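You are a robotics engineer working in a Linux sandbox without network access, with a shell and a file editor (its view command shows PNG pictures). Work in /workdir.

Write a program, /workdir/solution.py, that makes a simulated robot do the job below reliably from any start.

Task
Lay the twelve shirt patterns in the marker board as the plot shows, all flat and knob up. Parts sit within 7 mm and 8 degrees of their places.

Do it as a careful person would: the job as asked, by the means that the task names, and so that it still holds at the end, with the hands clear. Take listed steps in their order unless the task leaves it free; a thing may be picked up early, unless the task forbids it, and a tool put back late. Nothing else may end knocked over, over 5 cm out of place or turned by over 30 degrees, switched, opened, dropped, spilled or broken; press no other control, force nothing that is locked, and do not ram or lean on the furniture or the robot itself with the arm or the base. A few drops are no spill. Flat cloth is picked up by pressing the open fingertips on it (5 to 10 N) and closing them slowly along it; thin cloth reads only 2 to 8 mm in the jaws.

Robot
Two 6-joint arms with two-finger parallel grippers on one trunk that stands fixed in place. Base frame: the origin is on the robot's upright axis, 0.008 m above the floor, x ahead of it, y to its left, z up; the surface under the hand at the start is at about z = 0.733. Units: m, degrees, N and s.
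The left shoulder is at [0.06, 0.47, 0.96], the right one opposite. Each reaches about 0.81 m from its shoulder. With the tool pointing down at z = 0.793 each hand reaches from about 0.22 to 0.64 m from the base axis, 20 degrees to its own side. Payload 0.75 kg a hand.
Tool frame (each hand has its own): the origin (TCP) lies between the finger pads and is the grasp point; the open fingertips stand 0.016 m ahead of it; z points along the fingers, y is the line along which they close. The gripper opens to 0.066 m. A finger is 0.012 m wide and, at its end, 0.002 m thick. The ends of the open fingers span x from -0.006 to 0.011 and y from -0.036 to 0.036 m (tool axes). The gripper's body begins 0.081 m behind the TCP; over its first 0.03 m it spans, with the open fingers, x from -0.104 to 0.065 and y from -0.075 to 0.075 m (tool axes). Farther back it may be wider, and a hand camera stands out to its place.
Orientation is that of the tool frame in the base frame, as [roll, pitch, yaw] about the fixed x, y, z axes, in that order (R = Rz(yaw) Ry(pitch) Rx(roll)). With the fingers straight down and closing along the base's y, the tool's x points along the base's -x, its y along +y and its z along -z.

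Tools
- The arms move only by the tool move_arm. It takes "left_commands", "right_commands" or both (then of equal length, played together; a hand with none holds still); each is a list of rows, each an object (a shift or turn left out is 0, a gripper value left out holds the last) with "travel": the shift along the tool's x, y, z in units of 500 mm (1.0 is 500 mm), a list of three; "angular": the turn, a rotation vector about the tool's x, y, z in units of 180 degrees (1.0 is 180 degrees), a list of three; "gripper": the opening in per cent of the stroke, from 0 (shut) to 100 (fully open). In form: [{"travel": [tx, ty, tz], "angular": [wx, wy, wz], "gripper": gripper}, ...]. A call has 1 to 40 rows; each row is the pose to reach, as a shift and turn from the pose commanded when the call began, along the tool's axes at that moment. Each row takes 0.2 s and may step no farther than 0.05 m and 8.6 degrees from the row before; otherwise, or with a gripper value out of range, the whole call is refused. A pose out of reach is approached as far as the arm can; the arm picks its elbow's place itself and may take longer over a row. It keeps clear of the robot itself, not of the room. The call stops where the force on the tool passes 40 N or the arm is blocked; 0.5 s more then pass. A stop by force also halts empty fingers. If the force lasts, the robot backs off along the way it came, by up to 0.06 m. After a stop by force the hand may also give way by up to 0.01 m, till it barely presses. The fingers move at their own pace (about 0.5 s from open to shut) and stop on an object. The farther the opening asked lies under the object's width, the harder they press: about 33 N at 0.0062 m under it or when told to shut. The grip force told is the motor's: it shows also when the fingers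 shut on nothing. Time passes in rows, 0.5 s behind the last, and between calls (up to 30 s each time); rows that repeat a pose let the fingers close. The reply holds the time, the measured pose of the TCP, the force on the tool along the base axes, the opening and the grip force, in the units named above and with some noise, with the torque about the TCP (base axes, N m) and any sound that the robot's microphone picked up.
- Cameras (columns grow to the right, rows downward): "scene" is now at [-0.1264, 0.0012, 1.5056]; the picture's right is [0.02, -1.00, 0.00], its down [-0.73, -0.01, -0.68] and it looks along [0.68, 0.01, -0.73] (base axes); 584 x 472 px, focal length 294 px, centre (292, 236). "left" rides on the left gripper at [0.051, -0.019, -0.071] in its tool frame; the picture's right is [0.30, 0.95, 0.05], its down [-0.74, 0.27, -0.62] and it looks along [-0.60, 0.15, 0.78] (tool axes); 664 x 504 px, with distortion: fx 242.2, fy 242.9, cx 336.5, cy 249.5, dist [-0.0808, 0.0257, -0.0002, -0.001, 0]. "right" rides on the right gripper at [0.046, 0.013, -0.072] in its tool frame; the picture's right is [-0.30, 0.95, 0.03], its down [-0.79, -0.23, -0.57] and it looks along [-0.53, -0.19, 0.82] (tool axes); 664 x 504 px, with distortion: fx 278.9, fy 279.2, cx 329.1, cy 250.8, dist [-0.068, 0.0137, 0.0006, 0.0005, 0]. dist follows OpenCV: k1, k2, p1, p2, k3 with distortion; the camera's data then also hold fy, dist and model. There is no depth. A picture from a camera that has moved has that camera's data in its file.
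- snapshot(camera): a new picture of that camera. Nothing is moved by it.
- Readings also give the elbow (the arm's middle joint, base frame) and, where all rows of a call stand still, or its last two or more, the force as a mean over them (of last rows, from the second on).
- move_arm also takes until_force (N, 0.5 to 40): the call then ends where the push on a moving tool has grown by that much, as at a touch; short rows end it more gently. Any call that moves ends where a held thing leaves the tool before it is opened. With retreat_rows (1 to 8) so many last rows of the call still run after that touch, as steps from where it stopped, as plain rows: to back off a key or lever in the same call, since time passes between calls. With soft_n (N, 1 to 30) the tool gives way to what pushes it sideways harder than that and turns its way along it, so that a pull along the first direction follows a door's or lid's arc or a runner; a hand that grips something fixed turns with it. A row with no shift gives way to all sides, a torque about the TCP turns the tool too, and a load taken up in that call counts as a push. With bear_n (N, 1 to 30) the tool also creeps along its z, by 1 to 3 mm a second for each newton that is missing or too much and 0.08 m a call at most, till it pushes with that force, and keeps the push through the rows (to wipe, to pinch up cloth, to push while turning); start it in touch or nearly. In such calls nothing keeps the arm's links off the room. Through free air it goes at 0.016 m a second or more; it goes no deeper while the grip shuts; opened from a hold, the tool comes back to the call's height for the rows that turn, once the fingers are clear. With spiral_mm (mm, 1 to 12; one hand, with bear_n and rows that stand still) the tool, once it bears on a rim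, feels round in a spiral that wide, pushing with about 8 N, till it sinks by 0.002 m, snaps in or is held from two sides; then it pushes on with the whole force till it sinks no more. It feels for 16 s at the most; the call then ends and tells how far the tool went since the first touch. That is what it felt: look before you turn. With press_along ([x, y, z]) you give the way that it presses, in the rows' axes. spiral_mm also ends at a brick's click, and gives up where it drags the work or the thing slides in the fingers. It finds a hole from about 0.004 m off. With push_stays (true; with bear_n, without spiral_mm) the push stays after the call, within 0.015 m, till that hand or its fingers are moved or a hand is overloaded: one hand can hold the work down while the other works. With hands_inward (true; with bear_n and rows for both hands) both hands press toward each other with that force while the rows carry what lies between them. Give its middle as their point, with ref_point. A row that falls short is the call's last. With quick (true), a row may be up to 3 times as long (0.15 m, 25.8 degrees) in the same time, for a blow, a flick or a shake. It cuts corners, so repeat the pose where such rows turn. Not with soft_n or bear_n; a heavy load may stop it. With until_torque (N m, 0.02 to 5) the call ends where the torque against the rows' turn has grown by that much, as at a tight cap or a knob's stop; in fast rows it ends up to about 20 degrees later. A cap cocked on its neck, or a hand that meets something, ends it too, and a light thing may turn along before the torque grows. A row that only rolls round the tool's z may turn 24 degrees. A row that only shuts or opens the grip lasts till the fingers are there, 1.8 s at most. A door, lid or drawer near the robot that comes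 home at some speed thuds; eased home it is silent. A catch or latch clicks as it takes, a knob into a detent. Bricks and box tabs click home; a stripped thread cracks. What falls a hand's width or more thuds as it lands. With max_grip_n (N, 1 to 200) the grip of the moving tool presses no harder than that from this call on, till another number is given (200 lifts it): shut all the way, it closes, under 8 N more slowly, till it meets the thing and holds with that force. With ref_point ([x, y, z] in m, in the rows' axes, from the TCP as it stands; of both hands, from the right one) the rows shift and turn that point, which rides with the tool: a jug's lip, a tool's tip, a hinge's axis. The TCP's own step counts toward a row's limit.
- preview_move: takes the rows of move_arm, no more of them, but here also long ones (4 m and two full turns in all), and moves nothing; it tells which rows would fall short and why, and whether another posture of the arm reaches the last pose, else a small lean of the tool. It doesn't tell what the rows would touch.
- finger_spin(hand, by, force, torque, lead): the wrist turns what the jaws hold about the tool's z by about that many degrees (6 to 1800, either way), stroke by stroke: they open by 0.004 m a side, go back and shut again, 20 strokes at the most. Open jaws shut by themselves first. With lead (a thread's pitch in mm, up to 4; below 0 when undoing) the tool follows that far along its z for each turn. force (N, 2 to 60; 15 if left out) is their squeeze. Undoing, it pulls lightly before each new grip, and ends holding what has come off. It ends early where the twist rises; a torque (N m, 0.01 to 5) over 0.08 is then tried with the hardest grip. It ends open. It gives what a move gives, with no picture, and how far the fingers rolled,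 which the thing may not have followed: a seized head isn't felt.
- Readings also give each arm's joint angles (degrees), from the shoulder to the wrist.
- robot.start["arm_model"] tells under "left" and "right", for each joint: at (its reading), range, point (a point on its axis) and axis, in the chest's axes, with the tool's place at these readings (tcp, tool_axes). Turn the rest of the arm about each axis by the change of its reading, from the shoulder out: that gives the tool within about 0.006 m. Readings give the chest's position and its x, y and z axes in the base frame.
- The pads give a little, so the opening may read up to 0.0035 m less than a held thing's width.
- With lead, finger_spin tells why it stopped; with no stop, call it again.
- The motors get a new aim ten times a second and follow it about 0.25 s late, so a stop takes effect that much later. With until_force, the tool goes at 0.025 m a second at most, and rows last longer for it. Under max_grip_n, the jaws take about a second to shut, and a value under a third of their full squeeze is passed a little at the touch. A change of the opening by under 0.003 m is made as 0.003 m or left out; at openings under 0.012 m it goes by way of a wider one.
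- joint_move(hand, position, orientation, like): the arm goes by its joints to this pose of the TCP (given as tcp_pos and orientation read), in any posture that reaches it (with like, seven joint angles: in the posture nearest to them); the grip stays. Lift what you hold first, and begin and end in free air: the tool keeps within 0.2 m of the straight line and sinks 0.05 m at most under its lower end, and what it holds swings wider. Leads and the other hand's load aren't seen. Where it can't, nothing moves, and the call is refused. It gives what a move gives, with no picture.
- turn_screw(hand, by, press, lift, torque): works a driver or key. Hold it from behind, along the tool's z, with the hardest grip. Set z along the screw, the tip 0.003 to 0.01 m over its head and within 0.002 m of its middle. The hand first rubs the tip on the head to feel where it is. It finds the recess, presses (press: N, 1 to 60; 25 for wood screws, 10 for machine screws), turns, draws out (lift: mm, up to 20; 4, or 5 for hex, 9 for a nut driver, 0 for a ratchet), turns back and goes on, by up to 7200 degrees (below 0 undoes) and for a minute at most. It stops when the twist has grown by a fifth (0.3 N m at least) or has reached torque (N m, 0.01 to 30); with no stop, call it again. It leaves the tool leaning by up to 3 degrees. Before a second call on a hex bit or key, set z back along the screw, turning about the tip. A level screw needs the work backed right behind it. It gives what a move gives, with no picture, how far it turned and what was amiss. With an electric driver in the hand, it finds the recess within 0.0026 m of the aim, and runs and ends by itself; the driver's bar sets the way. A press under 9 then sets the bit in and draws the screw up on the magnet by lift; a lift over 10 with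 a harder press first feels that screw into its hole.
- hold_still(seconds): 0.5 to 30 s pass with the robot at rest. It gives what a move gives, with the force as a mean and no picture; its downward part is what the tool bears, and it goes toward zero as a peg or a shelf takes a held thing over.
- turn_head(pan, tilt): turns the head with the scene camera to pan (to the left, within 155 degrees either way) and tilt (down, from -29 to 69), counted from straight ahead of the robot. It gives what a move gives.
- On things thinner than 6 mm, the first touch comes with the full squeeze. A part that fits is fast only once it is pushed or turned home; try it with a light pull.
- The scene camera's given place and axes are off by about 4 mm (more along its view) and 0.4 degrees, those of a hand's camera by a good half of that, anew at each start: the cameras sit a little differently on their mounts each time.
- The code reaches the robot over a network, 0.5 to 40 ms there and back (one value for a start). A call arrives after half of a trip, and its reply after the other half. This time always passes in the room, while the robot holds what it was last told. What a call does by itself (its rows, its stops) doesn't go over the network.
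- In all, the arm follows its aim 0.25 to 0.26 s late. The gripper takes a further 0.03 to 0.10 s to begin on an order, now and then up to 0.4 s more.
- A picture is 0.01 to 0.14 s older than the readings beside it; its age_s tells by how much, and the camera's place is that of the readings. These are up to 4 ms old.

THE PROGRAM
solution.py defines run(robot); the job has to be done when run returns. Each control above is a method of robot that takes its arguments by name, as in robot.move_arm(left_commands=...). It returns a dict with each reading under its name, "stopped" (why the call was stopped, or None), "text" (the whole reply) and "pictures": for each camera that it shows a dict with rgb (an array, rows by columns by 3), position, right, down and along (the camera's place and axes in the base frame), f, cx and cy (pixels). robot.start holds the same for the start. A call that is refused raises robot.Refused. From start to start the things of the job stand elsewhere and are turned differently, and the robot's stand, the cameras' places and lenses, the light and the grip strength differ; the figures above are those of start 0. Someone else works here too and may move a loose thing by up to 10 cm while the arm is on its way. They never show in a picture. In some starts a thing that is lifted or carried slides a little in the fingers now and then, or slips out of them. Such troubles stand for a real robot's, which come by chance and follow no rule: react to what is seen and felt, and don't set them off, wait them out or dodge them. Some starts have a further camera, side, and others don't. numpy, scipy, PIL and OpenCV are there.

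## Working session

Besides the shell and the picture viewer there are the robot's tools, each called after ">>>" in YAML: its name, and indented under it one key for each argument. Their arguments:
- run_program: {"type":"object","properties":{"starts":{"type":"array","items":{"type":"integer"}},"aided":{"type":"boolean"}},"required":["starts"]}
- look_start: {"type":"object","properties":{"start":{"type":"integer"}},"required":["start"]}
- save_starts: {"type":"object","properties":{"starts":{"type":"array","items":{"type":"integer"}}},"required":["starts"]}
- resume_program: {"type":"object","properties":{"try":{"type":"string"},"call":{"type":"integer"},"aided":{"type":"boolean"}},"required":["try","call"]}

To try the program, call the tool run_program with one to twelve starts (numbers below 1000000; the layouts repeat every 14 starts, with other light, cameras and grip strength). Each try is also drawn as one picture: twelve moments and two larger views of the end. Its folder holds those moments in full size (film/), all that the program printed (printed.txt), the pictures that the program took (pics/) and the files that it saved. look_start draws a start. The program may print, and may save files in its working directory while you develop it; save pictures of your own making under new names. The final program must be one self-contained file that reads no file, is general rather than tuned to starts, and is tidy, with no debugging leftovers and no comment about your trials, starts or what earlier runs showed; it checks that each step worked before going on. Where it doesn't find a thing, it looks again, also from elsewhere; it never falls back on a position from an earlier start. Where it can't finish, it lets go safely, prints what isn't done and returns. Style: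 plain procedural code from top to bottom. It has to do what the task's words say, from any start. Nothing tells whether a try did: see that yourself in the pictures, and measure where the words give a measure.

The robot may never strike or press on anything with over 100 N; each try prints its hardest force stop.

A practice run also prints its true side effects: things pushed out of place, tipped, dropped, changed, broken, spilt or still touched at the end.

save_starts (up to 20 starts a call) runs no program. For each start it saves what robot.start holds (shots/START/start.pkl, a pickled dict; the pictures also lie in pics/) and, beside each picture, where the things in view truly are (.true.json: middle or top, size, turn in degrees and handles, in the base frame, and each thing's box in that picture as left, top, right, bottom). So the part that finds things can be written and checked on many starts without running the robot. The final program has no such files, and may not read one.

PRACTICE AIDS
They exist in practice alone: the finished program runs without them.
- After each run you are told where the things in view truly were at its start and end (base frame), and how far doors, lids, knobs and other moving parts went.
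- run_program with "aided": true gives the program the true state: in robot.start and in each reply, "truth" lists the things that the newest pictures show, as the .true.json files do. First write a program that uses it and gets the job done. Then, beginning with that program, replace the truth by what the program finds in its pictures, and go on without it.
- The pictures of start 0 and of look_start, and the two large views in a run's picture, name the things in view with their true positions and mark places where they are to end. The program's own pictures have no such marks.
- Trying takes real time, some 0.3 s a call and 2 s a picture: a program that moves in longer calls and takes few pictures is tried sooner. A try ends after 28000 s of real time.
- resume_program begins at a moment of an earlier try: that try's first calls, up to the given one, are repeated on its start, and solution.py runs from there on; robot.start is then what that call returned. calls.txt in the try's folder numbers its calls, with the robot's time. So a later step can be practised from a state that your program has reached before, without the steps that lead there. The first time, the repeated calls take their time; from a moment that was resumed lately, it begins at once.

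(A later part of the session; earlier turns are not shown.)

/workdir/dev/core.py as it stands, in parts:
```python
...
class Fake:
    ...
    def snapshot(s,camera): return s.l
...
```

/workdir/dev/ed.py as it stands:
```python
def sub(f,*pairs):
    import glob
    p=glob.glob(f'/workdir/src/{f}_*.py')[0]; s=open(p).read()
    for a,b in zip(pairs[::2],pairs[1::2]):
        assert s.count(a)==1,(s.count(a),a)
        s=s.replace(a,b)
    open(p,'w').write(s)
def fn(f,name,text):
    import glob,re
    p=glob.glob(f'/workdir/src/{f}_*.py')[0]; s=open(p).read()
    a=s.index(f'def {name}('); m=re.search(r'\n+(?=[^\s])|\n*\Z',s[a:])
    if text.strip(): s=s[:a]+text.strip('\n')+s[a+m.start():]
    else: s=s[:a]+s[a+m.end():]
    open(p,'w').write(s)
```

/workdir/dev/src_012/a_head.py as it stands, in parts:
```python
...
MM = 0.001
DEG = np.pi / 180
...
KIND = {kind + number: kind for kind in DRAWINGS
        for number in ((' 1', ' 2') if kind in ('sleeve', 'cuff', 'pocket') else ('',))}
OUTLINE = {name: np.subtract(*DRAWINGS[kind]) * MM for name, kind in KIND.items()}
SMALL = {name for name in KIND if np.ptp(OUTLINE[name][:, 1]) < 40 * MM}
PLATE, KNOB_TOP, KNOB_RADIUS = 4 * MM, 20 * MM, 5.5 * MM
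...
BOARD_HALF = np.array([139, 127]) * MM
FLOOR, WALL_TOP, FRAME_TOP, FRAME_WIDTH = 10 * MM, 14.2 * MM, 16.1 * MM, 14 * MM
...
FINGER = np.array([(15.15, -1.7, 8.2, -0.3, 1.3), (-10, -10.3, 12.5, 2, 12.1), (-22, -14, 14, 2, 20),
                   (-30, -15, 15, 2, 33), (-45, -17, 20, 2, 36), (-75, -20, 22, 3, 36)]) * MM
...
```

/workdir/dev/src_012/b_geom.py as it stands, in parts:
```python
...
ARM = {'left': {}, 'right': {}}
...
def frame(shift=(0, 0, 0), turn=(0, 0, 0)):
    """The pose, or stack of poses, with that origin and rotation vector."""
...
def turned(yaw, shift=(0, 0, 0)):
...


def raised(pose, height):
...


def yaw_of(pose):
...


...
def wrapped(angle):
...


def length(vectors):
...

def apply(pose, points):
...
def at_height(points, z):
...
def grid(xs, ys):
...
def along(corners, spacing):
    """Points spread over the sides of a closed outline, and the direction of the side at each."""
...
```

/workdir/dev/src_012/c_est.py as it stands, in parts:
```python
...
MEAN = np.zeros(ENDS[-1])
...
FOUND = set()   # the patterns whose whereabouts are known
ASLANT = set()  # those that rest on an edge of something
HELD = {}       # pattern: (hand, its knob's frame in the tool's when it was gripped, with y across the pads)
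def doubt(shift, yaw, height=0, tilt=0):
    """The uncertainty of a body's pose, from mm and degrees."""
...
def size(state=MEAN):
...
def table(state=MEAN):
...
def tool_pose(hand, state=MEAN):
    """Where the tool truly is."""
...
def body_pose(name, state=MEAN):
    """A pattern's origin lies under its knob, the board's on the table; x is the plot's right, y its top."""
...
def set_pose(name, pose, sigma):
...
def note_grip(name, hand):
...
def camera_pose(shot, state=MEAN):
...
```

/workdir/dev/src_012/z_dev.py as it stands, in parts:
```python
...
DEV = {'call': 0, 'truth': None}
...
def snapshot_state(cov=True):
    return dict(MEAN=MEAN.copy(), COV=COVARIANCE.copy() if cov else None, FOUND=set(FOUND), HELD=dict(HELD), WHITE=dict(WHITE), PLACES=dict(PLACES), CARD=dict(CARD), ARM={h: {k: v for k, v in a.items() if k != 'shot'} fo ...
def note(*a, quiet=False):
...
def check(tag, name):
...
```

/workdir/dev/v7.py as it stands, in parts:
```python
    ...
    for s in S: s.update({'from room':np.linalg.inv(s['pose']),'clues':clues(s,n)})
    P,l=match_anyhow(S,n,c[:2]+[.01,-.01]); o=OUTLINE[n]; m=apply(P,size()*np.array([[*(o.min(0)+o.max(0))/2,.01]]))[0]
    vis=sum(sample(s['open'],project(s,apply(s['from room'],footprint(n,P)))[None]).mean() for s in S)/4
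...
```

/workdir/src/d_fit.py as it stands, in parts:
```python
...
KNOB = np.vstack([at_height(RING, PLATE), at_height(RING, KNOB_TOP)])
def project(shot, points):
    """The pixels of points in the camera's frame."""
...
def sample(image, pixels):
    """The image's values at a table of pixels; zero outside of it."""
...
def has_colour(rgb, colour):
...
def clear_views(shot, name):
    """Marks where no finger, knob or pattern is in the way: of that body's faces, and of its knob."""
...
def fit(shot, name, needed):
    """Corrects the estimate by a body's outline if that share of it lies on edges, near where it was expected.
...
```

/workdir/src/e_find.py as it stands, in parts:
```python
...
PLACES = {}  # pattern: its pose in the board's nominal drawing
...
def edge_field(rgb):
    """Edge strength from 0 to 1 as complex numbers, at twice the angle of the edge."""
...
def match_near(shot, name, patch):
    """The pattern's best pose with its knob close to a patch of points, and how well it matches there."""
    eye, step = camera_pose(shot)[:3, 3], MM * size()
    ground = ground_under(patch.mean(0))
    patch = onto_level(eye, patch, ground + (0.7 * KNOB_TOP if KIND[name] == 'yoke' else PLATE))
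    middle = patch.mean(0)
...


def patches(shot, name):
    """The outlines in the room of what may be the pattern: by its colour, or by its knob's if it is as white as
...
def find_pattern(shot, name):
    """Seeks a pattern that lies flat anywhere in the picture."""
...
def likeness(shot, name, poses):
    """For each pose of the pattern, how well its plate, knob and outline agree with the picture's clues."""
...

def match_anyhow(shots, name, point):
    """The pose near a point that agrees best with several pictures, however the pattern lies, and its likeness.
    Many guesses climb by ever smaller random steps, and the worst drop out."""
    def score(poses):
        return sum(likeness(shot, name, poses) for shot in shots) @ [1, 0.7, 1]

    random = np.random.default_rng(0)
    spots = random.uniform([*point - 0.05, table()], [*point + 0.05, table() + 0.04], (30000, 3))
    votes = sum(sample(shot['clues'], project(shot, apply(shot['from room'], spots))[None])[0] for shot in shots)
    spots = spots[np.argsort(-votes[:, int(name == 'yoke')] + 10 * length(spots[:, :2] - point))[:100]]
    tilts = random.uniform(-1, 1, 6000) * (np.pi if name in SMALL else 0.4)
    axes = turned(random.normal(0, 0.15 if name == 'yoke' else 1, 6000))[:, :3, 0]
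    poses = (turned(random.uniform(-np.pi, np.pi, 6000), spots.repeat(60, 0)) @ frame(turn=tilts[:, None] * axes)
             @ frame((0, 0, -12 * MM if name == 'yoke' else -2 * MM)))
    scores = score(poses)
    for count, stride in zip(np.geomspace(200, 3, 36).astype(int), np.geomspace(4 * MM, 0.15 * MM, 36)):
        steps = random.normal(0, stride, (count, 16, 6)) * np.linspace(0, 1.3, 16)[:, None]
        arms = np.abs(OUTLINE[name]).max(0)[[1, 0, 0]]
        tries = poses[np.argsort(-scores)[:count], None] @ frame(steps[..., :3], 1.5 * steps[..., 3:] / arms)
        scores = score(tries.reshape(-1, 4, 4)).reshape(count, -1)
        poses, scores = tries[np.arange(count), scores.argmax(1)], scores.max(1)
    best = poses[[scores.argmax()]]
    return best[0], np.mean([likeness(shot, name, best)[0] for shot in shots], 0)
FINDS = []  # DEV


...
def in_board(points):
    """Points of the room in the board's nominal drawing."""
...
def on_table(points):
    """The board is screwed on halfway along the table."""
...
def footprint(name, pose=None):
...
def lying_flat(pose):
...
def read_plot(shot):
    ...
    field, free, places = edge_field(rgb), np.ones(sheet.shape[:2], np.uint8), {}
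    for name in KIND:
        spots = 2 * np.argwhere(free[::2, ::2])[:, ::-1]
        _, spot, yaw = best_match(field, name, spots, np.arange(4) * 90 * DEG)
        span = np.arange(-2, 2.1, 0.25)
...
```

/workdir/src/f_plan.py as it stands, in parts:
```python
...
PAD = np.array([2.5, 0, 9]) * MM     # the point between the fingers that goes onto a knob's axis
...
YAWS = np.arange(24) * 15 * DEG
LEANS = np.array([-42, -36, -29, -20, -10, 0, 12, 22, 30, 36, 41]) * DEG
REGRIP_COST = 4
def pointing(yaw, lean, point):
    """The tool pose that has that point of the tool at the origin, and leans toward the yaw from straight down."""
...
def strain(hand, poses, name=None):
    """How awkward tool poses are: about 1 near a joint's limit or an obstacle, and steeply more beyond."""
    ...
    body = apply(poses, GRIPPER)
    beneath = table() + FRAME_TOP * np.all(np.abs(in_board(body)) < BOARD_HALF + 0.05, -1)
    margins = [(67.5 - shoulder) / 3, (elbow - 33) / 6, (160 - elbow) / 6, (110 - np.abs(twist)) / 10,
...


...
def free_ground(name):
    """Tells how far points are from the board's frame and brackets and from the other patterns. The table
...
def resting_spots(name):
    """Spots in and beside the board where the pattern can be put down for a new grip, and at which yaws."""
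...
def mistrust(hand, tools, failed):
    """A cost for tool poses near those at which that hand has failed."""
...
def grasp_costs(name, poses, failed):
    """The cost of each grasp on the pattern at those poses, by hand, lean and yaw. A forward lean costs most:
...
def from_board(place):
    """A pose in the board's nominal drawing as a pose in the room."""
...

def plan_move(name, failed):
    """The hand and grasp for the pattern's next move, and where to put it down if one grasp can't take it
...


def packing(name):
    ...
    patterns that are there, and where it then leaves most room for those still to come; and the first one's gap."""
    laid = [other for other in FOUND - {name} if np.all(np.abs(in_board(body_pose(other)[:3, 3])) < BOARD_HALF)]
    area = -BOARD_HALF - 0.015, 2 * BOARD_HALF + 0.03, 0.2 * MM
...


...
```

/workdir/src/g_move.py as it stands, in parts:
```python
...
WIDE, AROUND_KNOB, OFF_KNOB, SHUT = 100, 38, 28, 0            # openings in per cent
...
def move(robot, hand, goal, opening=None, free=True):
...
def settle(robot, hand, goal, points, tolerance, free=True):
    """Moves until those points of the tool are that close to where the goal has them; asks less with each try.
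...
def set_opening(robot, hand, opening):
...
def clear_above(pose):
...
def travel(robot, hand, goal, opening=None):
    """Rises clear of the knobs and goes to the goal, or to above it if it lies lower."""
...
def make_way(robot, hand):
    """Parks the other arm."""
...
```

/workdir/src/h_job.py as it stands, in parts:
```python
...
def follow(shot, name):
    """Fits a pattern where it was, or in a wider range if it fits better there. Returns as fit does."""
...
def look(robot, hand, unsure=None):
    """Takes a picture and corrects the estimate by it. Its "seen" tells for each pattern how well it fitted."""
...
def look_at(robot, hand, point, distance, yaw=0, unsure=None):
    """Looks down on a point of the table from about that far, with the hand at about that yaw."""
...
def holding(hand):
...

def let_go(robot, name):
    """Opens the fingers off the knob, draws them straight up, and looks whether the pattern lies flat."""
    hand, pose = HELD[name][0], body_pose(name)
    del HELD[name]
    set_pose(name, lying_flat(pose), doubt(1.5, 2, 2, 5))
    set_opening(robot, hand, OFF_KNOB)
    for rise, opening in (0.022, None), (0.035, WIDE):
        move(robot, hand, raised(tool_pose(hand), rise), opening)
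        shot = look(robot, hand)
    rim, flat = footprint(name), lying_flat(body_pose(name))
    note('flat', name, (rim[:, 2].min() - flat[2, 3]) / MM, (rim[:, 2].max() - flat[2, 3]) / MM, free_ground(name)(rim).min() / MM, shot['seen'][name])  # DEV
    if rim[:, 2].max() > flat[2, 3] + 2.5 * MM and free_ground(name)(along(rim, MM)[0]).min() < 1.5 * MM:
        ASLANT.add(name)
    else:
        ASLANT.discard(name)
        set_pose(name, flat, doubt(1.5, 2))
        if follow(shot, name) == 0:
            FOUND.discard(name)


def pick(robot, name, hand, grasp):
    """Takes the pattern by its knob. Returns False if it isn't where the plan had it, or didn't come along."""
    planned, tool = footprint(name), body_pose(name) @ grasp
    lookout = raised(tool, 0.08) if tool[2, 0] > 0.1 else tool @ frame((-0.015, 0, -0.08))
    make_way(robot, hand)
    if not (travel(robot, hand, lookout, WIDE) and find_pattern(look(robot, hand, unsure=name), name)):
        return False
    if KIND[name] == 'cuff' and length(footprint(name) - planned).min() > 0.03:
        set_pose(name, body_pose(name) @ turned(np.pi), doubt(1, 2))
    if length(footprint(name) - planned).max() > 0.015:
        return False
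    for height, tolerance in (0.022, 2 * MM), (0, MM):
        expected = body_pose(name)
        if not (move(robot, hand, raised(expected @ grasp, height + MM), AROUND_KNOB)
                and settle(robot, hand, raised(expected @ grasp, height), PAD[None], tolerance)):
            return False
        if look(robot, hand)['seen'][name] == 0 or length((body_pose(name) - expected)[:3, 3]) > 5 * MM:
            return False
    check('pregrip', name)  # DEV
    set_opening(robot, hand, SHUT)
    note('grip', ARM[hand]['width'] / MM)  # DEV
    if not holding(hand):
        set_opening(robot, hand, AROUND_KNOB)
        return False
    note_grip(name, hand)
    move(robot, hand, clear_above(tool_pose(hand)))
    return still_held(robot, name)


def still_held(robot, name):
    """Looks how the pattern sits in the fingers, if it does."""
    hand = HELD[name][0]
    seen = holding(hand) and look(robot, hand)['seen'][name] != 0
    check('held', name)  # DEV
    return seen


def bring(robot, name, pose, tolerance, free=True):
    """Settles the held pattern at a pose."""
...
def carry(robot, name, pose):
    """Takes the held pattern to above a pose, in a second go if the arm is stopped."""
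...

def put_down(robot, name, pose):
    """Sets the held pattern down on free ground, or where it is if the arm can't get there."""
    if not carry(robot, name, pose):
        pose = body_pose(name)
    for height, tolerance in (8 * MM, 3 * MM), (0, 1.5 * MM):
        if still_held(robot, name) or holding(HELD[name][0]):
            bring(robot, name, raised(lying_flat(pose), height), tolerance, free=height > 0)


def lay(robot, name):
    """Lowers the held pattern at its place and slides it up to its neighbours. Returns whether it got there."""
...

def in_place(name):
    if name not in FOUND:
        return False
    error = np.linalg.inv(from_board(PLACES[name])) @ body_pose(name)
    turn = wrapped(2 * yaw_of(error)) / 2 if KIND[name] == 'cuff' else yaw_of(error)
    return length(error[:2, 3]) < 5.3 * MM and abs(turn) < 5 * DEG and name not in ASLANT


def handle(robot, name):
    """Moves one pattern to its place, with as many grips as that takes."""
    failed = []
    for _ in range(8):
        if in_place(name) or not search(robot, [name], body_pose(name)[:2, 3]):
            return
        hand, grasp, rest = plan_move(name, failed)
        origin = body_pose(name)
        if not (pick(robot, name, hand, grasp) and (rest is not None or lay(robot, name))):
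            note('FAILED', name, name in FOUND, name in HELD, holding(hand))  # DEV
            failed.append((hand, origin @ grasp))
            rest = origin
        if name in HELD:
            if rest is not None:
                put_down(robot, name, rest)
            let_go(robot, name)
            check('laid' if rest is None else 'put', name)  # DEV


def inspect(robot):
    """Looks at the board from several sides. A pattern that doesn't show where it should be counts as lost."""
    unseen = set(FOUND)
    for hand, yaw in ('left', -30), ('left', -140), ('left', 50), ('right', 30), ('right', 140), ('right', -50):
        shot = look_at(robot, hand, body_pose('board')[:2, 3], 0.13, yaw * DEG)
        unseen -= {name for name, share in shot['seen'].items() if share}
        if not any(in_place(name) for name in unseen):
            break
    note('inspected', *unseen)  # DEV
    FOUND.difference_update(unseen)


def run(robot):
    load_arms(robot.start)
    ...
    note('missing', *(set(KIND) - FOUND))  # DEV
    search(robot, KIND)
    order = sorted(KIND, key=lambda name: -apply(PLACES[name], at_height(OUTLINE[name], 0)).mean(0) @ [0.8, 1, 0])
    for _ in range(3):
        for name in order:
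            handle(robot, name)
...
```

```bash
cd /workdir/dev && python3 - <<'E'
from ed import *
fn('e','clues','''
def note_clues(shot, name):
    """Adds the layers that speak for the pattern: its plate's colour, brass, and the edge field's two parts."""
    rgb, field = shot['rgb'], edge_field(shot['rgb'])
    plate = has_colour(rgb, KIND[name])
    if name == 'yoke':  # it stands out only from its own shadow
        plate &= cv2.blur(rgb[..., 2], (3, 3)) > 1.02 * cv2.blur(rgb[..., 2], (35, 35))
    layers = np.dstack([plate, has_colour(rgb, 'brass'), field.real, field.imag])
    shot['clues'] = np.float32(layers * clear_views(shot, name)[1, ..., None])
    shot['from room'] = np.linalg.inv(camera_pose(shot))
    return shot
''')
fn('e','match_anyhow','''
def match_anyhow(shots, name, point):
    """The pose near a point that agrees best with several pictures, however the pattern lies, and its likeness.
    Many guesses climb by ever smaller random steps, and the worst drop out."""
    def score(poses):
        return sum(likeness(shot, name, poses) for shot in shots) @ [1, 0.7, 1.5]

    random, poses = np.random.default_rng(0), []
    spots = random.uniform([*point - 0.05, table()], [*point + 0.05, table() + 0.045], (30000, 3))
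    votes = sum(sample(shot['clues'], project(shot, apply(shot['from room'], spots))[None])[0] for shot in shots)
    for layer, height in enumerate((PLATE / 2, 0.6 * KNOB_TOP)):
        likely = spots[np.argsort(20 * length(spots[:, :2] - point) - votes[:, layer])[:100]].repeat(80, 0)
        yaws, tilts = random.uniform(-np.pi, np.pi, (2, len(likely), 1))
        tilts = tilts * turned(random.laplace(0, 0.4, len(likely)))[:, :3, 0] * (1 if name in SMALL else 0.15)
        guesses = turned(yaws[:, 0], likely) @ frame(turn=tilts) @ frame((0, 0, -height))
        poses.append(guesses[np.argsort(-score(guesses))[:200]])
    poses, arms = np.vstack(poses), np.abs(OUTLINE[name]).max(0)[[1, 0, 0]]
    for count, stride in zip(np.geomspace(400, 1, 50).astype(int), np.geomspace(4 * MM, 0.15 * MM, 50)):
        steps = random.normal(0, stride, (len(poses), 16, 6)) * np.linspace(0, 1.3, 16)[:, None]
        tries = poses[:, None] @ frame(steps[..., :3], 1.5 * steps[..., 3:] / arms)
        scores = score(np.vstack(tries)).reshape(len(poses), -1)
        best = np.argsort(-scores.max(1))[:count]
        poses = tries[best, scores[best].argmax(1)]
    return poses[0], np.mean([likeness(shot, name, poses)[0] for shot in shots], 0)
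''')
sub('c',"ASLANT = set()  # those that rest on an edge of something","ASLANT = set()  # those that aren't known to lie flat")
fn('f','grasps','''
def tip_height(tools):
    return apply(tools, np.array([(x, 0, FINGER[0, 0]) for x in FINGER[0, 1:3]]))[..., 2].min(-1)


def grasps():
    """Tool poses on a knob in its pattern's frame, by lean and yaw. The fingertips stay just above the plate."""
    poses = pointing(YAWS, LEANS[:, None], PAD)
    poses[..., 2, 3] += PLATE * size() + 3 * MM - tip_height(poses)
    return poses
''')
fn('f','plan_move','''
def in_place(name):
    if name not in FOUND - ASLANT:
        return False
    error = np.linalg.inv(from_board(PLACES[name])) @ body_pose(name)
    turn = wrapped(2 * yaw_of(error)) / 2 if KIND[name] == 'cuff' else yaw_of(error)
    return length(error[:2, 3]) < 5.3 * MM and abs(turn) < 5 * DEG


def blocked(name):
    """Whether a stray pattern lies in this one's place."""
    place = np.float32(footprint(name, from_board(PLACES[name]))[:, :2] / MM)
    return any(cv2.pointPolygonTest(place, tuple(point[:2] / MM), True) > 1.5
               for other in FOUND - {name} if not in_place(other) for point in along(footprint(other), 3 * MM)[0])


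def plan_move(name, failed):
    """The hand and grasp for the pattern's next move, and where to put it down if one grasp can't take it
    to its place, or if that isn't free."""
    at_start, at_place = grasp_costs(name, np.array([body_pose(name), from_board(PLACES[name])]), failed)
    if KIND[name] == 'cuff':  # the same either way round
        at_place = np.minimum(at_place, np.roll(at_place, len(YAWS) // 2, -1))
    direct = onward = at_place + 1000 * blocked(name)
    spots, free = resting_spots(name)
    if (at_start + direct).min() > REGRIP_COST and len(spots):
        unturned = grasp_costs(name, spots, failed)
        unturned[over_board(spots[:, :3, 3])] += 100 * blocked(name)
        at_rest = np.stack([np.roll(unturned, -k, -1) for k in range(len(YAWS))], 1)
        at_rest[~free] = np.inf
        for _ in range(2):
            by_rest = at_rest + REGRIP_COST + (at_rest + np.minimum(onward, at_place)).min((2, 3, 4), keepdims=True)
            onward = np.minimum(direct, by_rest.min((0, 1)))
    choice = np.unravel_index((at_start + onward).argmin(), onward.shape)
    rest = None
    if onward[choice] < direct[choice]:
        spot, yaw = np.unravel_index(by_rest[(..., *choice)].argmin(), free.shape)
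        rest = spots[spot] @ turned(YAWS[yaw])
    note('plan', name, list(ARM)[choice[0]], round(LEANS[choice[1]] / DEG), choice[2] * 15, at_start[choice], onward[choice], None if rest is None else rest[:2, 3])  # DEV
    return list(ARM)[choice[0]], grasps()[choice[1:]], rest


def plan_righting(name, failed):
    """For a toppled pattern: a hand, its pose and opening for the grip, and its pose for letting go. The fingers
    take the knob from the side, or all of the pattern where it is narrow. Then the hand leans the other way, so
    that the pattern drops onto its foot, or else lies better for the next try."""
    pose, yaws = body_pose(name), np.arange(72) * 5 * DEG
    corners = apply(pose, size() * np.vstack([KNOB, at_height(OUTLINE[name], 0), at_height(OUTLINE[name], PLATE)]))
    knob, across = pose[:3, 2], turned(yaws)[:, :3, 1]
    widths, endwise, bearing = np.ptp(corners @ across.T, axis=0), np.abs(across @ knob), np.arctan2(*knob[1::-1])
    by_knob = widths > 0.038
    depths = np.where(by_knob, 14, 3 + 8 * endwise) * MM * size()
    grips = frame(pose[:3, 3] + np.outer(depths, knob)) @ pointing(yaws, LEANS[:, None], PAD)
    grips[..., 2, 3] += np.maximum(corners[:, 2].min() + 0.5 * MM - tip_height(grips), -2 * MM)
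    knob_in_hand = knob @ grips[..., :3, :3]
    tilts = np.arccos(np.clip(knob_in_hand @ pointing(0, LEANS, PAD)[:, 2, :3].T, -1, 1)) / DEG
    toppling = np.interp(tilts, [20, 40, 60, 180], [0, 2, 8, 12])
    costs = (toppling.min(-1) + (2 * np.sin(2 * (yaws - bearing)) * length(knob[:2])) ** 2
             + np.where(by_knob, (5 * endwise) ** 4 + np.exp(1 + 10 * knob_in_hand[..., 2]), widths / 0.02))
    costs = np.array([costs + strain(hand, grips, name) + mistrust(hand, grips, failed) for hand in ARM])
    side, lean, yaw = np.unravel_index(costs.argmin(), costs.shape)
    hand, grip = list(ARM)[side], grips[lean, yaw]

    spots, free = resting_spots(name)
    ends = pointing(YAWS, LEANS[:, None], PAD)
    ends[..., 2, 3] += MM - np.minimum(tip_height(ends), apply(ends @ np.linalg.inv(grip), corners)[..., 2].min(-1))
    ends = np.array([*spots, frame(lying_flat(pose)[:3, 3])])[:, None, None] @ ends
    strains = strain(hand, ends, name)
    next_try = np.minimum(strains[:, 1], np.roll(strains[:, -2], len(YAWS) // 2, -1)).clip(0, 4)
    next_try = np.roll(next_try, round((yaws[yaw] - bearing) / YAWS[1]), -1) - 4 * np.r_[free.mean(1), -1][:, None]
    best = np.argmin(strains + toppling[lean, yaw][:, None] + next_try[:, None])
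    note('righting', name, hand, 'tilt', np.arccos(knob[2]) / DEG, 'knob' if by_knob[yaw] else 'pinch', endwise[yaw], 'lean', LEANS[lean] / DEG, 'cost', costs.min(), 'end', tilts[lean, yaw][np.unravel_index(best, strains.shape)[1]], strains.ravel()[best], ends.reshape(-1, 4, 4)[best][:2, 3])  # DEV
    return hand, grip, 40 if by_knob[yaw] else 20 + widths[yaw] / 0.00066, ends.reshape(-1, 4, 4)[best]
''')
sub('f',"if np.all(np.abs(in_board(body_pose(other)[:3, 3])) < BOARD_HALF)]","if over_board(body_pose(other)[:3, 3])]",
"FRAME_TOP * np.all(np.abs(in_board(body)) < BOARD_HALF + 0.05, -1)","FRAME_TOP * over_board(body, 0.05)")
fn('e','ground_under','''
def over_board(points, margin=0):
    return np.all(np.abs(in_board(points)) < BOARD_HALF + margin, -1)


def ground_under(point):
    return table() + FLOOR * size() * over_board(point)
''')
fn('h','in_place','')
fn('h','search','''
def nearer_hand(point):
    return 'left' if point[1] > 0 else 'right'


def examine(robot, name, point):
    """Looks at a point from four sides. Returns whether the pattern lies there, on whatever face."""
    shots = [note_clues(look_at(robot, nearer_hand(point), point, 0.11, yaw * DEG), name)
             for yaw in (-135, -45, 45, 135)]
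    pose, (colour, _, outline) = match_anyhow(shots, name, point)
    note('examined', name, pose[:3, 3], np.arccos(pose[2, 2]) / DEG, colour, _, outline)  # DEV
    if min(colour, outline) > 0.5 and all(length((body_pose(other) - pose)[:3, 3]) > 0.01 for other in FOUND):
        set_pose(name, pose, doubt(1.5, 2, 1.5, 5))
        if toppled(name) or fit(shots[-1], name, 0.6) != 0:
            FOUND.add(name)
            ASLANT.add(name)
    return name in FOUND


def toppled(name):
    return body_pose(name)[2, 2] < np.cos(50 * DEG)


def search(robot, name):
    """Looks over the table for a lost pattern, first where it last was. Returns whether it is found."""
    last = body_pose(name)[:2, 3]
    spots = apply(body_pose('board'), at_height(np.vstack(grid([-0.45, -0.2, 0.2, 0.45], [-0.1, 0.15])), 0))[:, :2]
    spots = [last] * 2 * int(on_table(last)) + 2 * sorted(spots, key=lambda spot: length(spot - last))
    examined = []
    for index, spot in enumerate(spots):
        if name in FOUND:
            break
        shot = look_at(robot, nearer_hand(spot), spot, 0.18 if index < 10 else 0.12, wrapped(2.5 * index))
        for point in sorted((patch.mean(0)[:2] for patch in patches(shot, name)), key=lambda p: length(p - last)):
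            if name not in FOUND and sum(length(point - other) < 0.025 for other in examined) < 2:
                examined.append(point)
                examine(robot, name, point)
    return name in FOUND
''')
fn('h','let_go','''
def let_go(robot, name):
    """Opens the fingers off the knob, draws them straight up, and looks whether the pattern lies flat."""
    hand, pose = HELD[name][0], body_pose(name)
    del HELD[name]
    set_pose(name, lying_flat(pose), doubt(1.5, 2, 2, 5))
    if not holding(hand):
        print('The %s slipped out of the fingers.' % name)
        FOUND.discard(name)
        return
    set_opening(robot, hand, OFF_KNOB)
    for rise, opening in (0.022, None), (0.035, WIDE):
        move(robot, hand, raised(tool_pose(hand), rise), opening)
        shot = look(robot, hand)
    rim, flat = footprint(name), lying_flat(body_pose(name))
    note('flat', name, (rim[:, 2].min() - flat[2, 3]) / MM, (rim[:, 2].max() - flat[2, 3]) / MM, free_ground(name)(rim).min() / MM, shot['seen'][name])  # DEV
    ASLANT.add(name)
    if rim[:, 2].max() < flat[2, 3] + 2.5 * MM or free_ground(name)(along(rim, MM)[0]).min() > 1.5 * MM:
        ASLANT.discard(name)
        set_pose(name, flat, doubt(1.5, 2))
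    if follow(shot, name) == 0:
        FOUND.discard(name)
''')
fn('h','pick','''
def pick(robot, name, hand, grasp):
    """Takes the pattern by its knob. Returns False if it isn't where the plan had it, or didn't come along."""
    planned, tool = footprint(name), body_pose(name) @ grasp
    make_way(robot, hand)
    if not travel(robot, hand, raised(tool, 0.08) if tool[2, 0] > 0.1 else tool @ frame((-0.015, 0, -0.08)), WIDE):
        return False
    if name not in ASLANT:
        find_pattern(look(robot, hand, unsure=name), name)
    elif look(robot, hand)['seen'][name] == 0:
        FOUND.discard(name)
    if name not in FOUND:
        return False
    if KIND[name] == 'cuff' and length(footprint(name) - planned).min() > 0.03:
        set_pose(name, body_pose(name) @ turned(np.pi), doubt(1, 2))
    if length(footprint(name) - planned).max() > 0.015:
        return False
    for height, tolerance in (0.022, 2 * MM), (0, MM):
        expected = body_pose(name)
        if not (move(robot, hand, raised(expected @ grasp, height + MM), AROUND_KNOB)
                and settle(robot, hand, raised(expected @ grasp, height), PAD[None], tolerance)):
            return False
        if look(robot, hand)['seen'][name] == 0:
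            FOUND.discard(name)
        if name not in FOUND or length((body_pose(name) - expected)[:3, 3]) > 5 * MM:
            return False
    check('pregrip', name)  # DEV
    set_opening(robot, hand, SHUT)
    note('grip', ARM[hand]['width'] / MM)  # DEV
    if not holding(hand):
        set_opening(robot, hand, AROUND_KNOB)
        FOUND.discard(name)
        return False
    note_grip(name, hand)
    move(robot, hand, clear_above(tool_pose(hand)))
    return still_held(robot, name)
''')
fn('h','handle','''
def set_upright(robot, name, failed):
    """Takes a toppled pattern to free ground and tips it toward its foot. It has to be found anew after that."""
    hand, grip, opening, end = plan_righting(name, failed)
    failed.append((hand, grip))
    FOUND.discard(name)
    make_way(robot, hand)
    before = grip @ frame((0, 0, -0.025))
    if not (travel(robot, hand, before, opening) and settle(robot, hand, before, PAD[None], 1.5 * MM)):
        return
    settle(robot, hand, grip, PAD[None], MM, free=False)
    set_opening(robot, hand, SHUT)
    note('pinched', ARM[hand]['width'] / MM)  # DEV
    robot.snapshot(camera=hand)  # DEV
    for step, goal in (move, raised(grip, 0.08)), (travel, raised(end, 0.06)), (move, raised(end, 4 * MM)), (move, end):
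        if ARM[hand]['width'] > 2 * MM:
            step(robot, hand, goal)
    robot.snapshot(camera=hand)  # DEV
    set_pose(name, frame(apply(tool_pose(hand), PAD[None])[0]), doubt(10, 90))
    set_opening(robot, hand, opening)
    move(robot, hand, tool_pose(hand) @ frame((0, 0, -0.025)))


def handle(robot, name):
    """Moves one pattern to its place, with as many grips as that takes."""
    failed = []
    for _ in range(10):
        if not search(robot, name) or in_place(name) or (blocked(name) and not over_board(footprint(name)).any()):
            return
        if toppled(name):
            set_upright(robot, name, failed)
            continue
        hand, grasp, rest = plan_move(name, failed)
        origin = body_pose(name)
        if not (pick(robot, name, hand, grasp) and (rest is not None or lay(robot, name))):
            note('FAILED', name, name in FOUND, name in HELD, holding(hand))  # DEV
            failed.append((hand, origin @ grasp))
            rest = origin
        if name in HELD:
            if rest is not None:
                put_down(robot, name, rest)
            let_go(robot, name)
            check('laid' if rest is None else 'put', name)  # DEV
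''')
fn('h','put_down','''
def put_down(robot, name, pose):
    """Sets the held pattern down at a pose, or where it is if the arm can't get there."""
    if not carry(robot, name, pose):
        pose = lying_flat(body_pose(name))
    for height, tolerance in (8 * MM, 3 * MM), (0, 1.5 * MM):
        if still_held(robot, name) or holding(HELD[name][0]):
            bring(robot, name, raised(pose, height), tolerance, free=height > 0)
''')
sub('h',"    search(robot, KIND)\n","    for name in KIND:\n        search(robot, name)\n","for _ in range(3):\n        for name in order","for _ in range(4):\n        for name in order")
sub('z',"FOUND=set(FOUND),","FOUND=set(FOUND), ASLANT=set(ASLANT),")
E
sed -i "s/    for s in S: s.update.*/    for s in S: note_clues(s,n)/" v7.py
cat >> v6.py <<'E'
else:
    import core
    real_cp=core.camera_pose
    core.camera_pose=lambda shot,state=MEAN: shot['pose'] if 'pose' in shot else real_cp(shot,state)
E
python3 v7.py | awk '{print}' | cut -c1-110 > o1.txt; grep -v "tilt 0/[0-9] " o1.txt
```

```text
6 yoke tilt 125/120 dyaw -0 [-3. -1.  2.] [ 1.    0.67  0.95] vis 1.00 3.2s
7 sleeve 1 tilt 14/15 dyaw -0 [-2. -1.  0.] [ 0.97  0.8   0.87] vis 0.93 2.8s
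8 right front tilt 4/8 dyaw -1 [-2. -0.  0.] [ 0.96  0.81  0.9 ] vis 0.94 2.7s
13 collar tilt 96/95 dyaw 1 [-2.  1.  0.] [ 0.9   1.    0.73] vis 0.92 2.7s
16 sleeve 1 tilt 18/21 dyaw 0 [-3.  1.  1.] [ 0.98  0.81  0.84] vis 0.95 2.8s
18 pocket 2 tilt 120/63 dyaw -176 [ -1. -16.   8.] [ 0.62  0.    0.53] vis 0.65 2.8s
22 collar tilt 96/96 dyaw -0 [-2. -1.  2.] [ 1.    0.85  0.86] vis 1.00 2.7s
23 yoke tilt 125/121 dyaw -0 [-1. -2.  1.] [ 0.42  0.78  0.6 ] vis 0.83 3.0s
25 sleeve 1 tilt 6/5 dyaw -1 [-1. -1. -0.] [ 0.97  0.82  0.83] vis 0.93 2.5s
26 cuff 1 tilt 13/12 dyaw 1 [-1. -1.  1.] [ 0.83  0.69  0.75] vis 0.94 2.7s
30 collar stand tilt 95/94 dyaw -1 [-2.  1.  1.] [ 0.99  0.83  0.79] vis 1.00 2.6s
31 collar tilt 96/97 dyaw -0 [-3. -0.  1.] [ 0.82  1.    0.73] vis 1.00 2.5s
32 yoke tilt 125/122 dyaw 0 [-4.  2.  1.] [ 0.56  0.88  0.62] vis 1.00 2.7s
33 sleeve 1 tilt 16/18 dyaw 0 [-4.  0.  0.] [ 0.94  0.74  0.83] vis 0.82 2.5s
34 right front tilt 10/12 dyaw -0 [-2. -0.  1.] [ 0.91  0.85  0.83] vis 0.94 2.6s
36 pocket 1 tilt 120/118 dyaw 1 [-4.  1.  4.] [ 1.    0.63  0.78] vis 1.00 2.5s
38 cuff 1 tilt 114/113 dyaw -179 [-4.  2.  1.] [ 0.81  0.92  0.7 ] vis 0.95 2.6s
41 yoke tilt 125/123 dyaw 1 [-5. -0.  3.] [ 1.    0.83  0.91] vis 1.00 3.2s
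43 sleeve 1 tilt 19/22 dyaw 1 [-2.  1.  1.] [ 0.97  0.72  0.87] vis 0.95 2.5s
50 yoke tilt 0/10 dyaw -1 [ 5. -4.  1.] [ 0.74  0.93  0.66] vis 0.86 2.8s
51 sleeve 1 tilt 14/16 dyaw -1 [ 0. -6.  1.] [ 0.98  0.87  0.88] vis 0.95 2.6s
52 right front tilt 8/8 dyaw -0 [ 1. -6.  1.] [ 0.96  0.78  0.92] vis 0.92 2.8s
```

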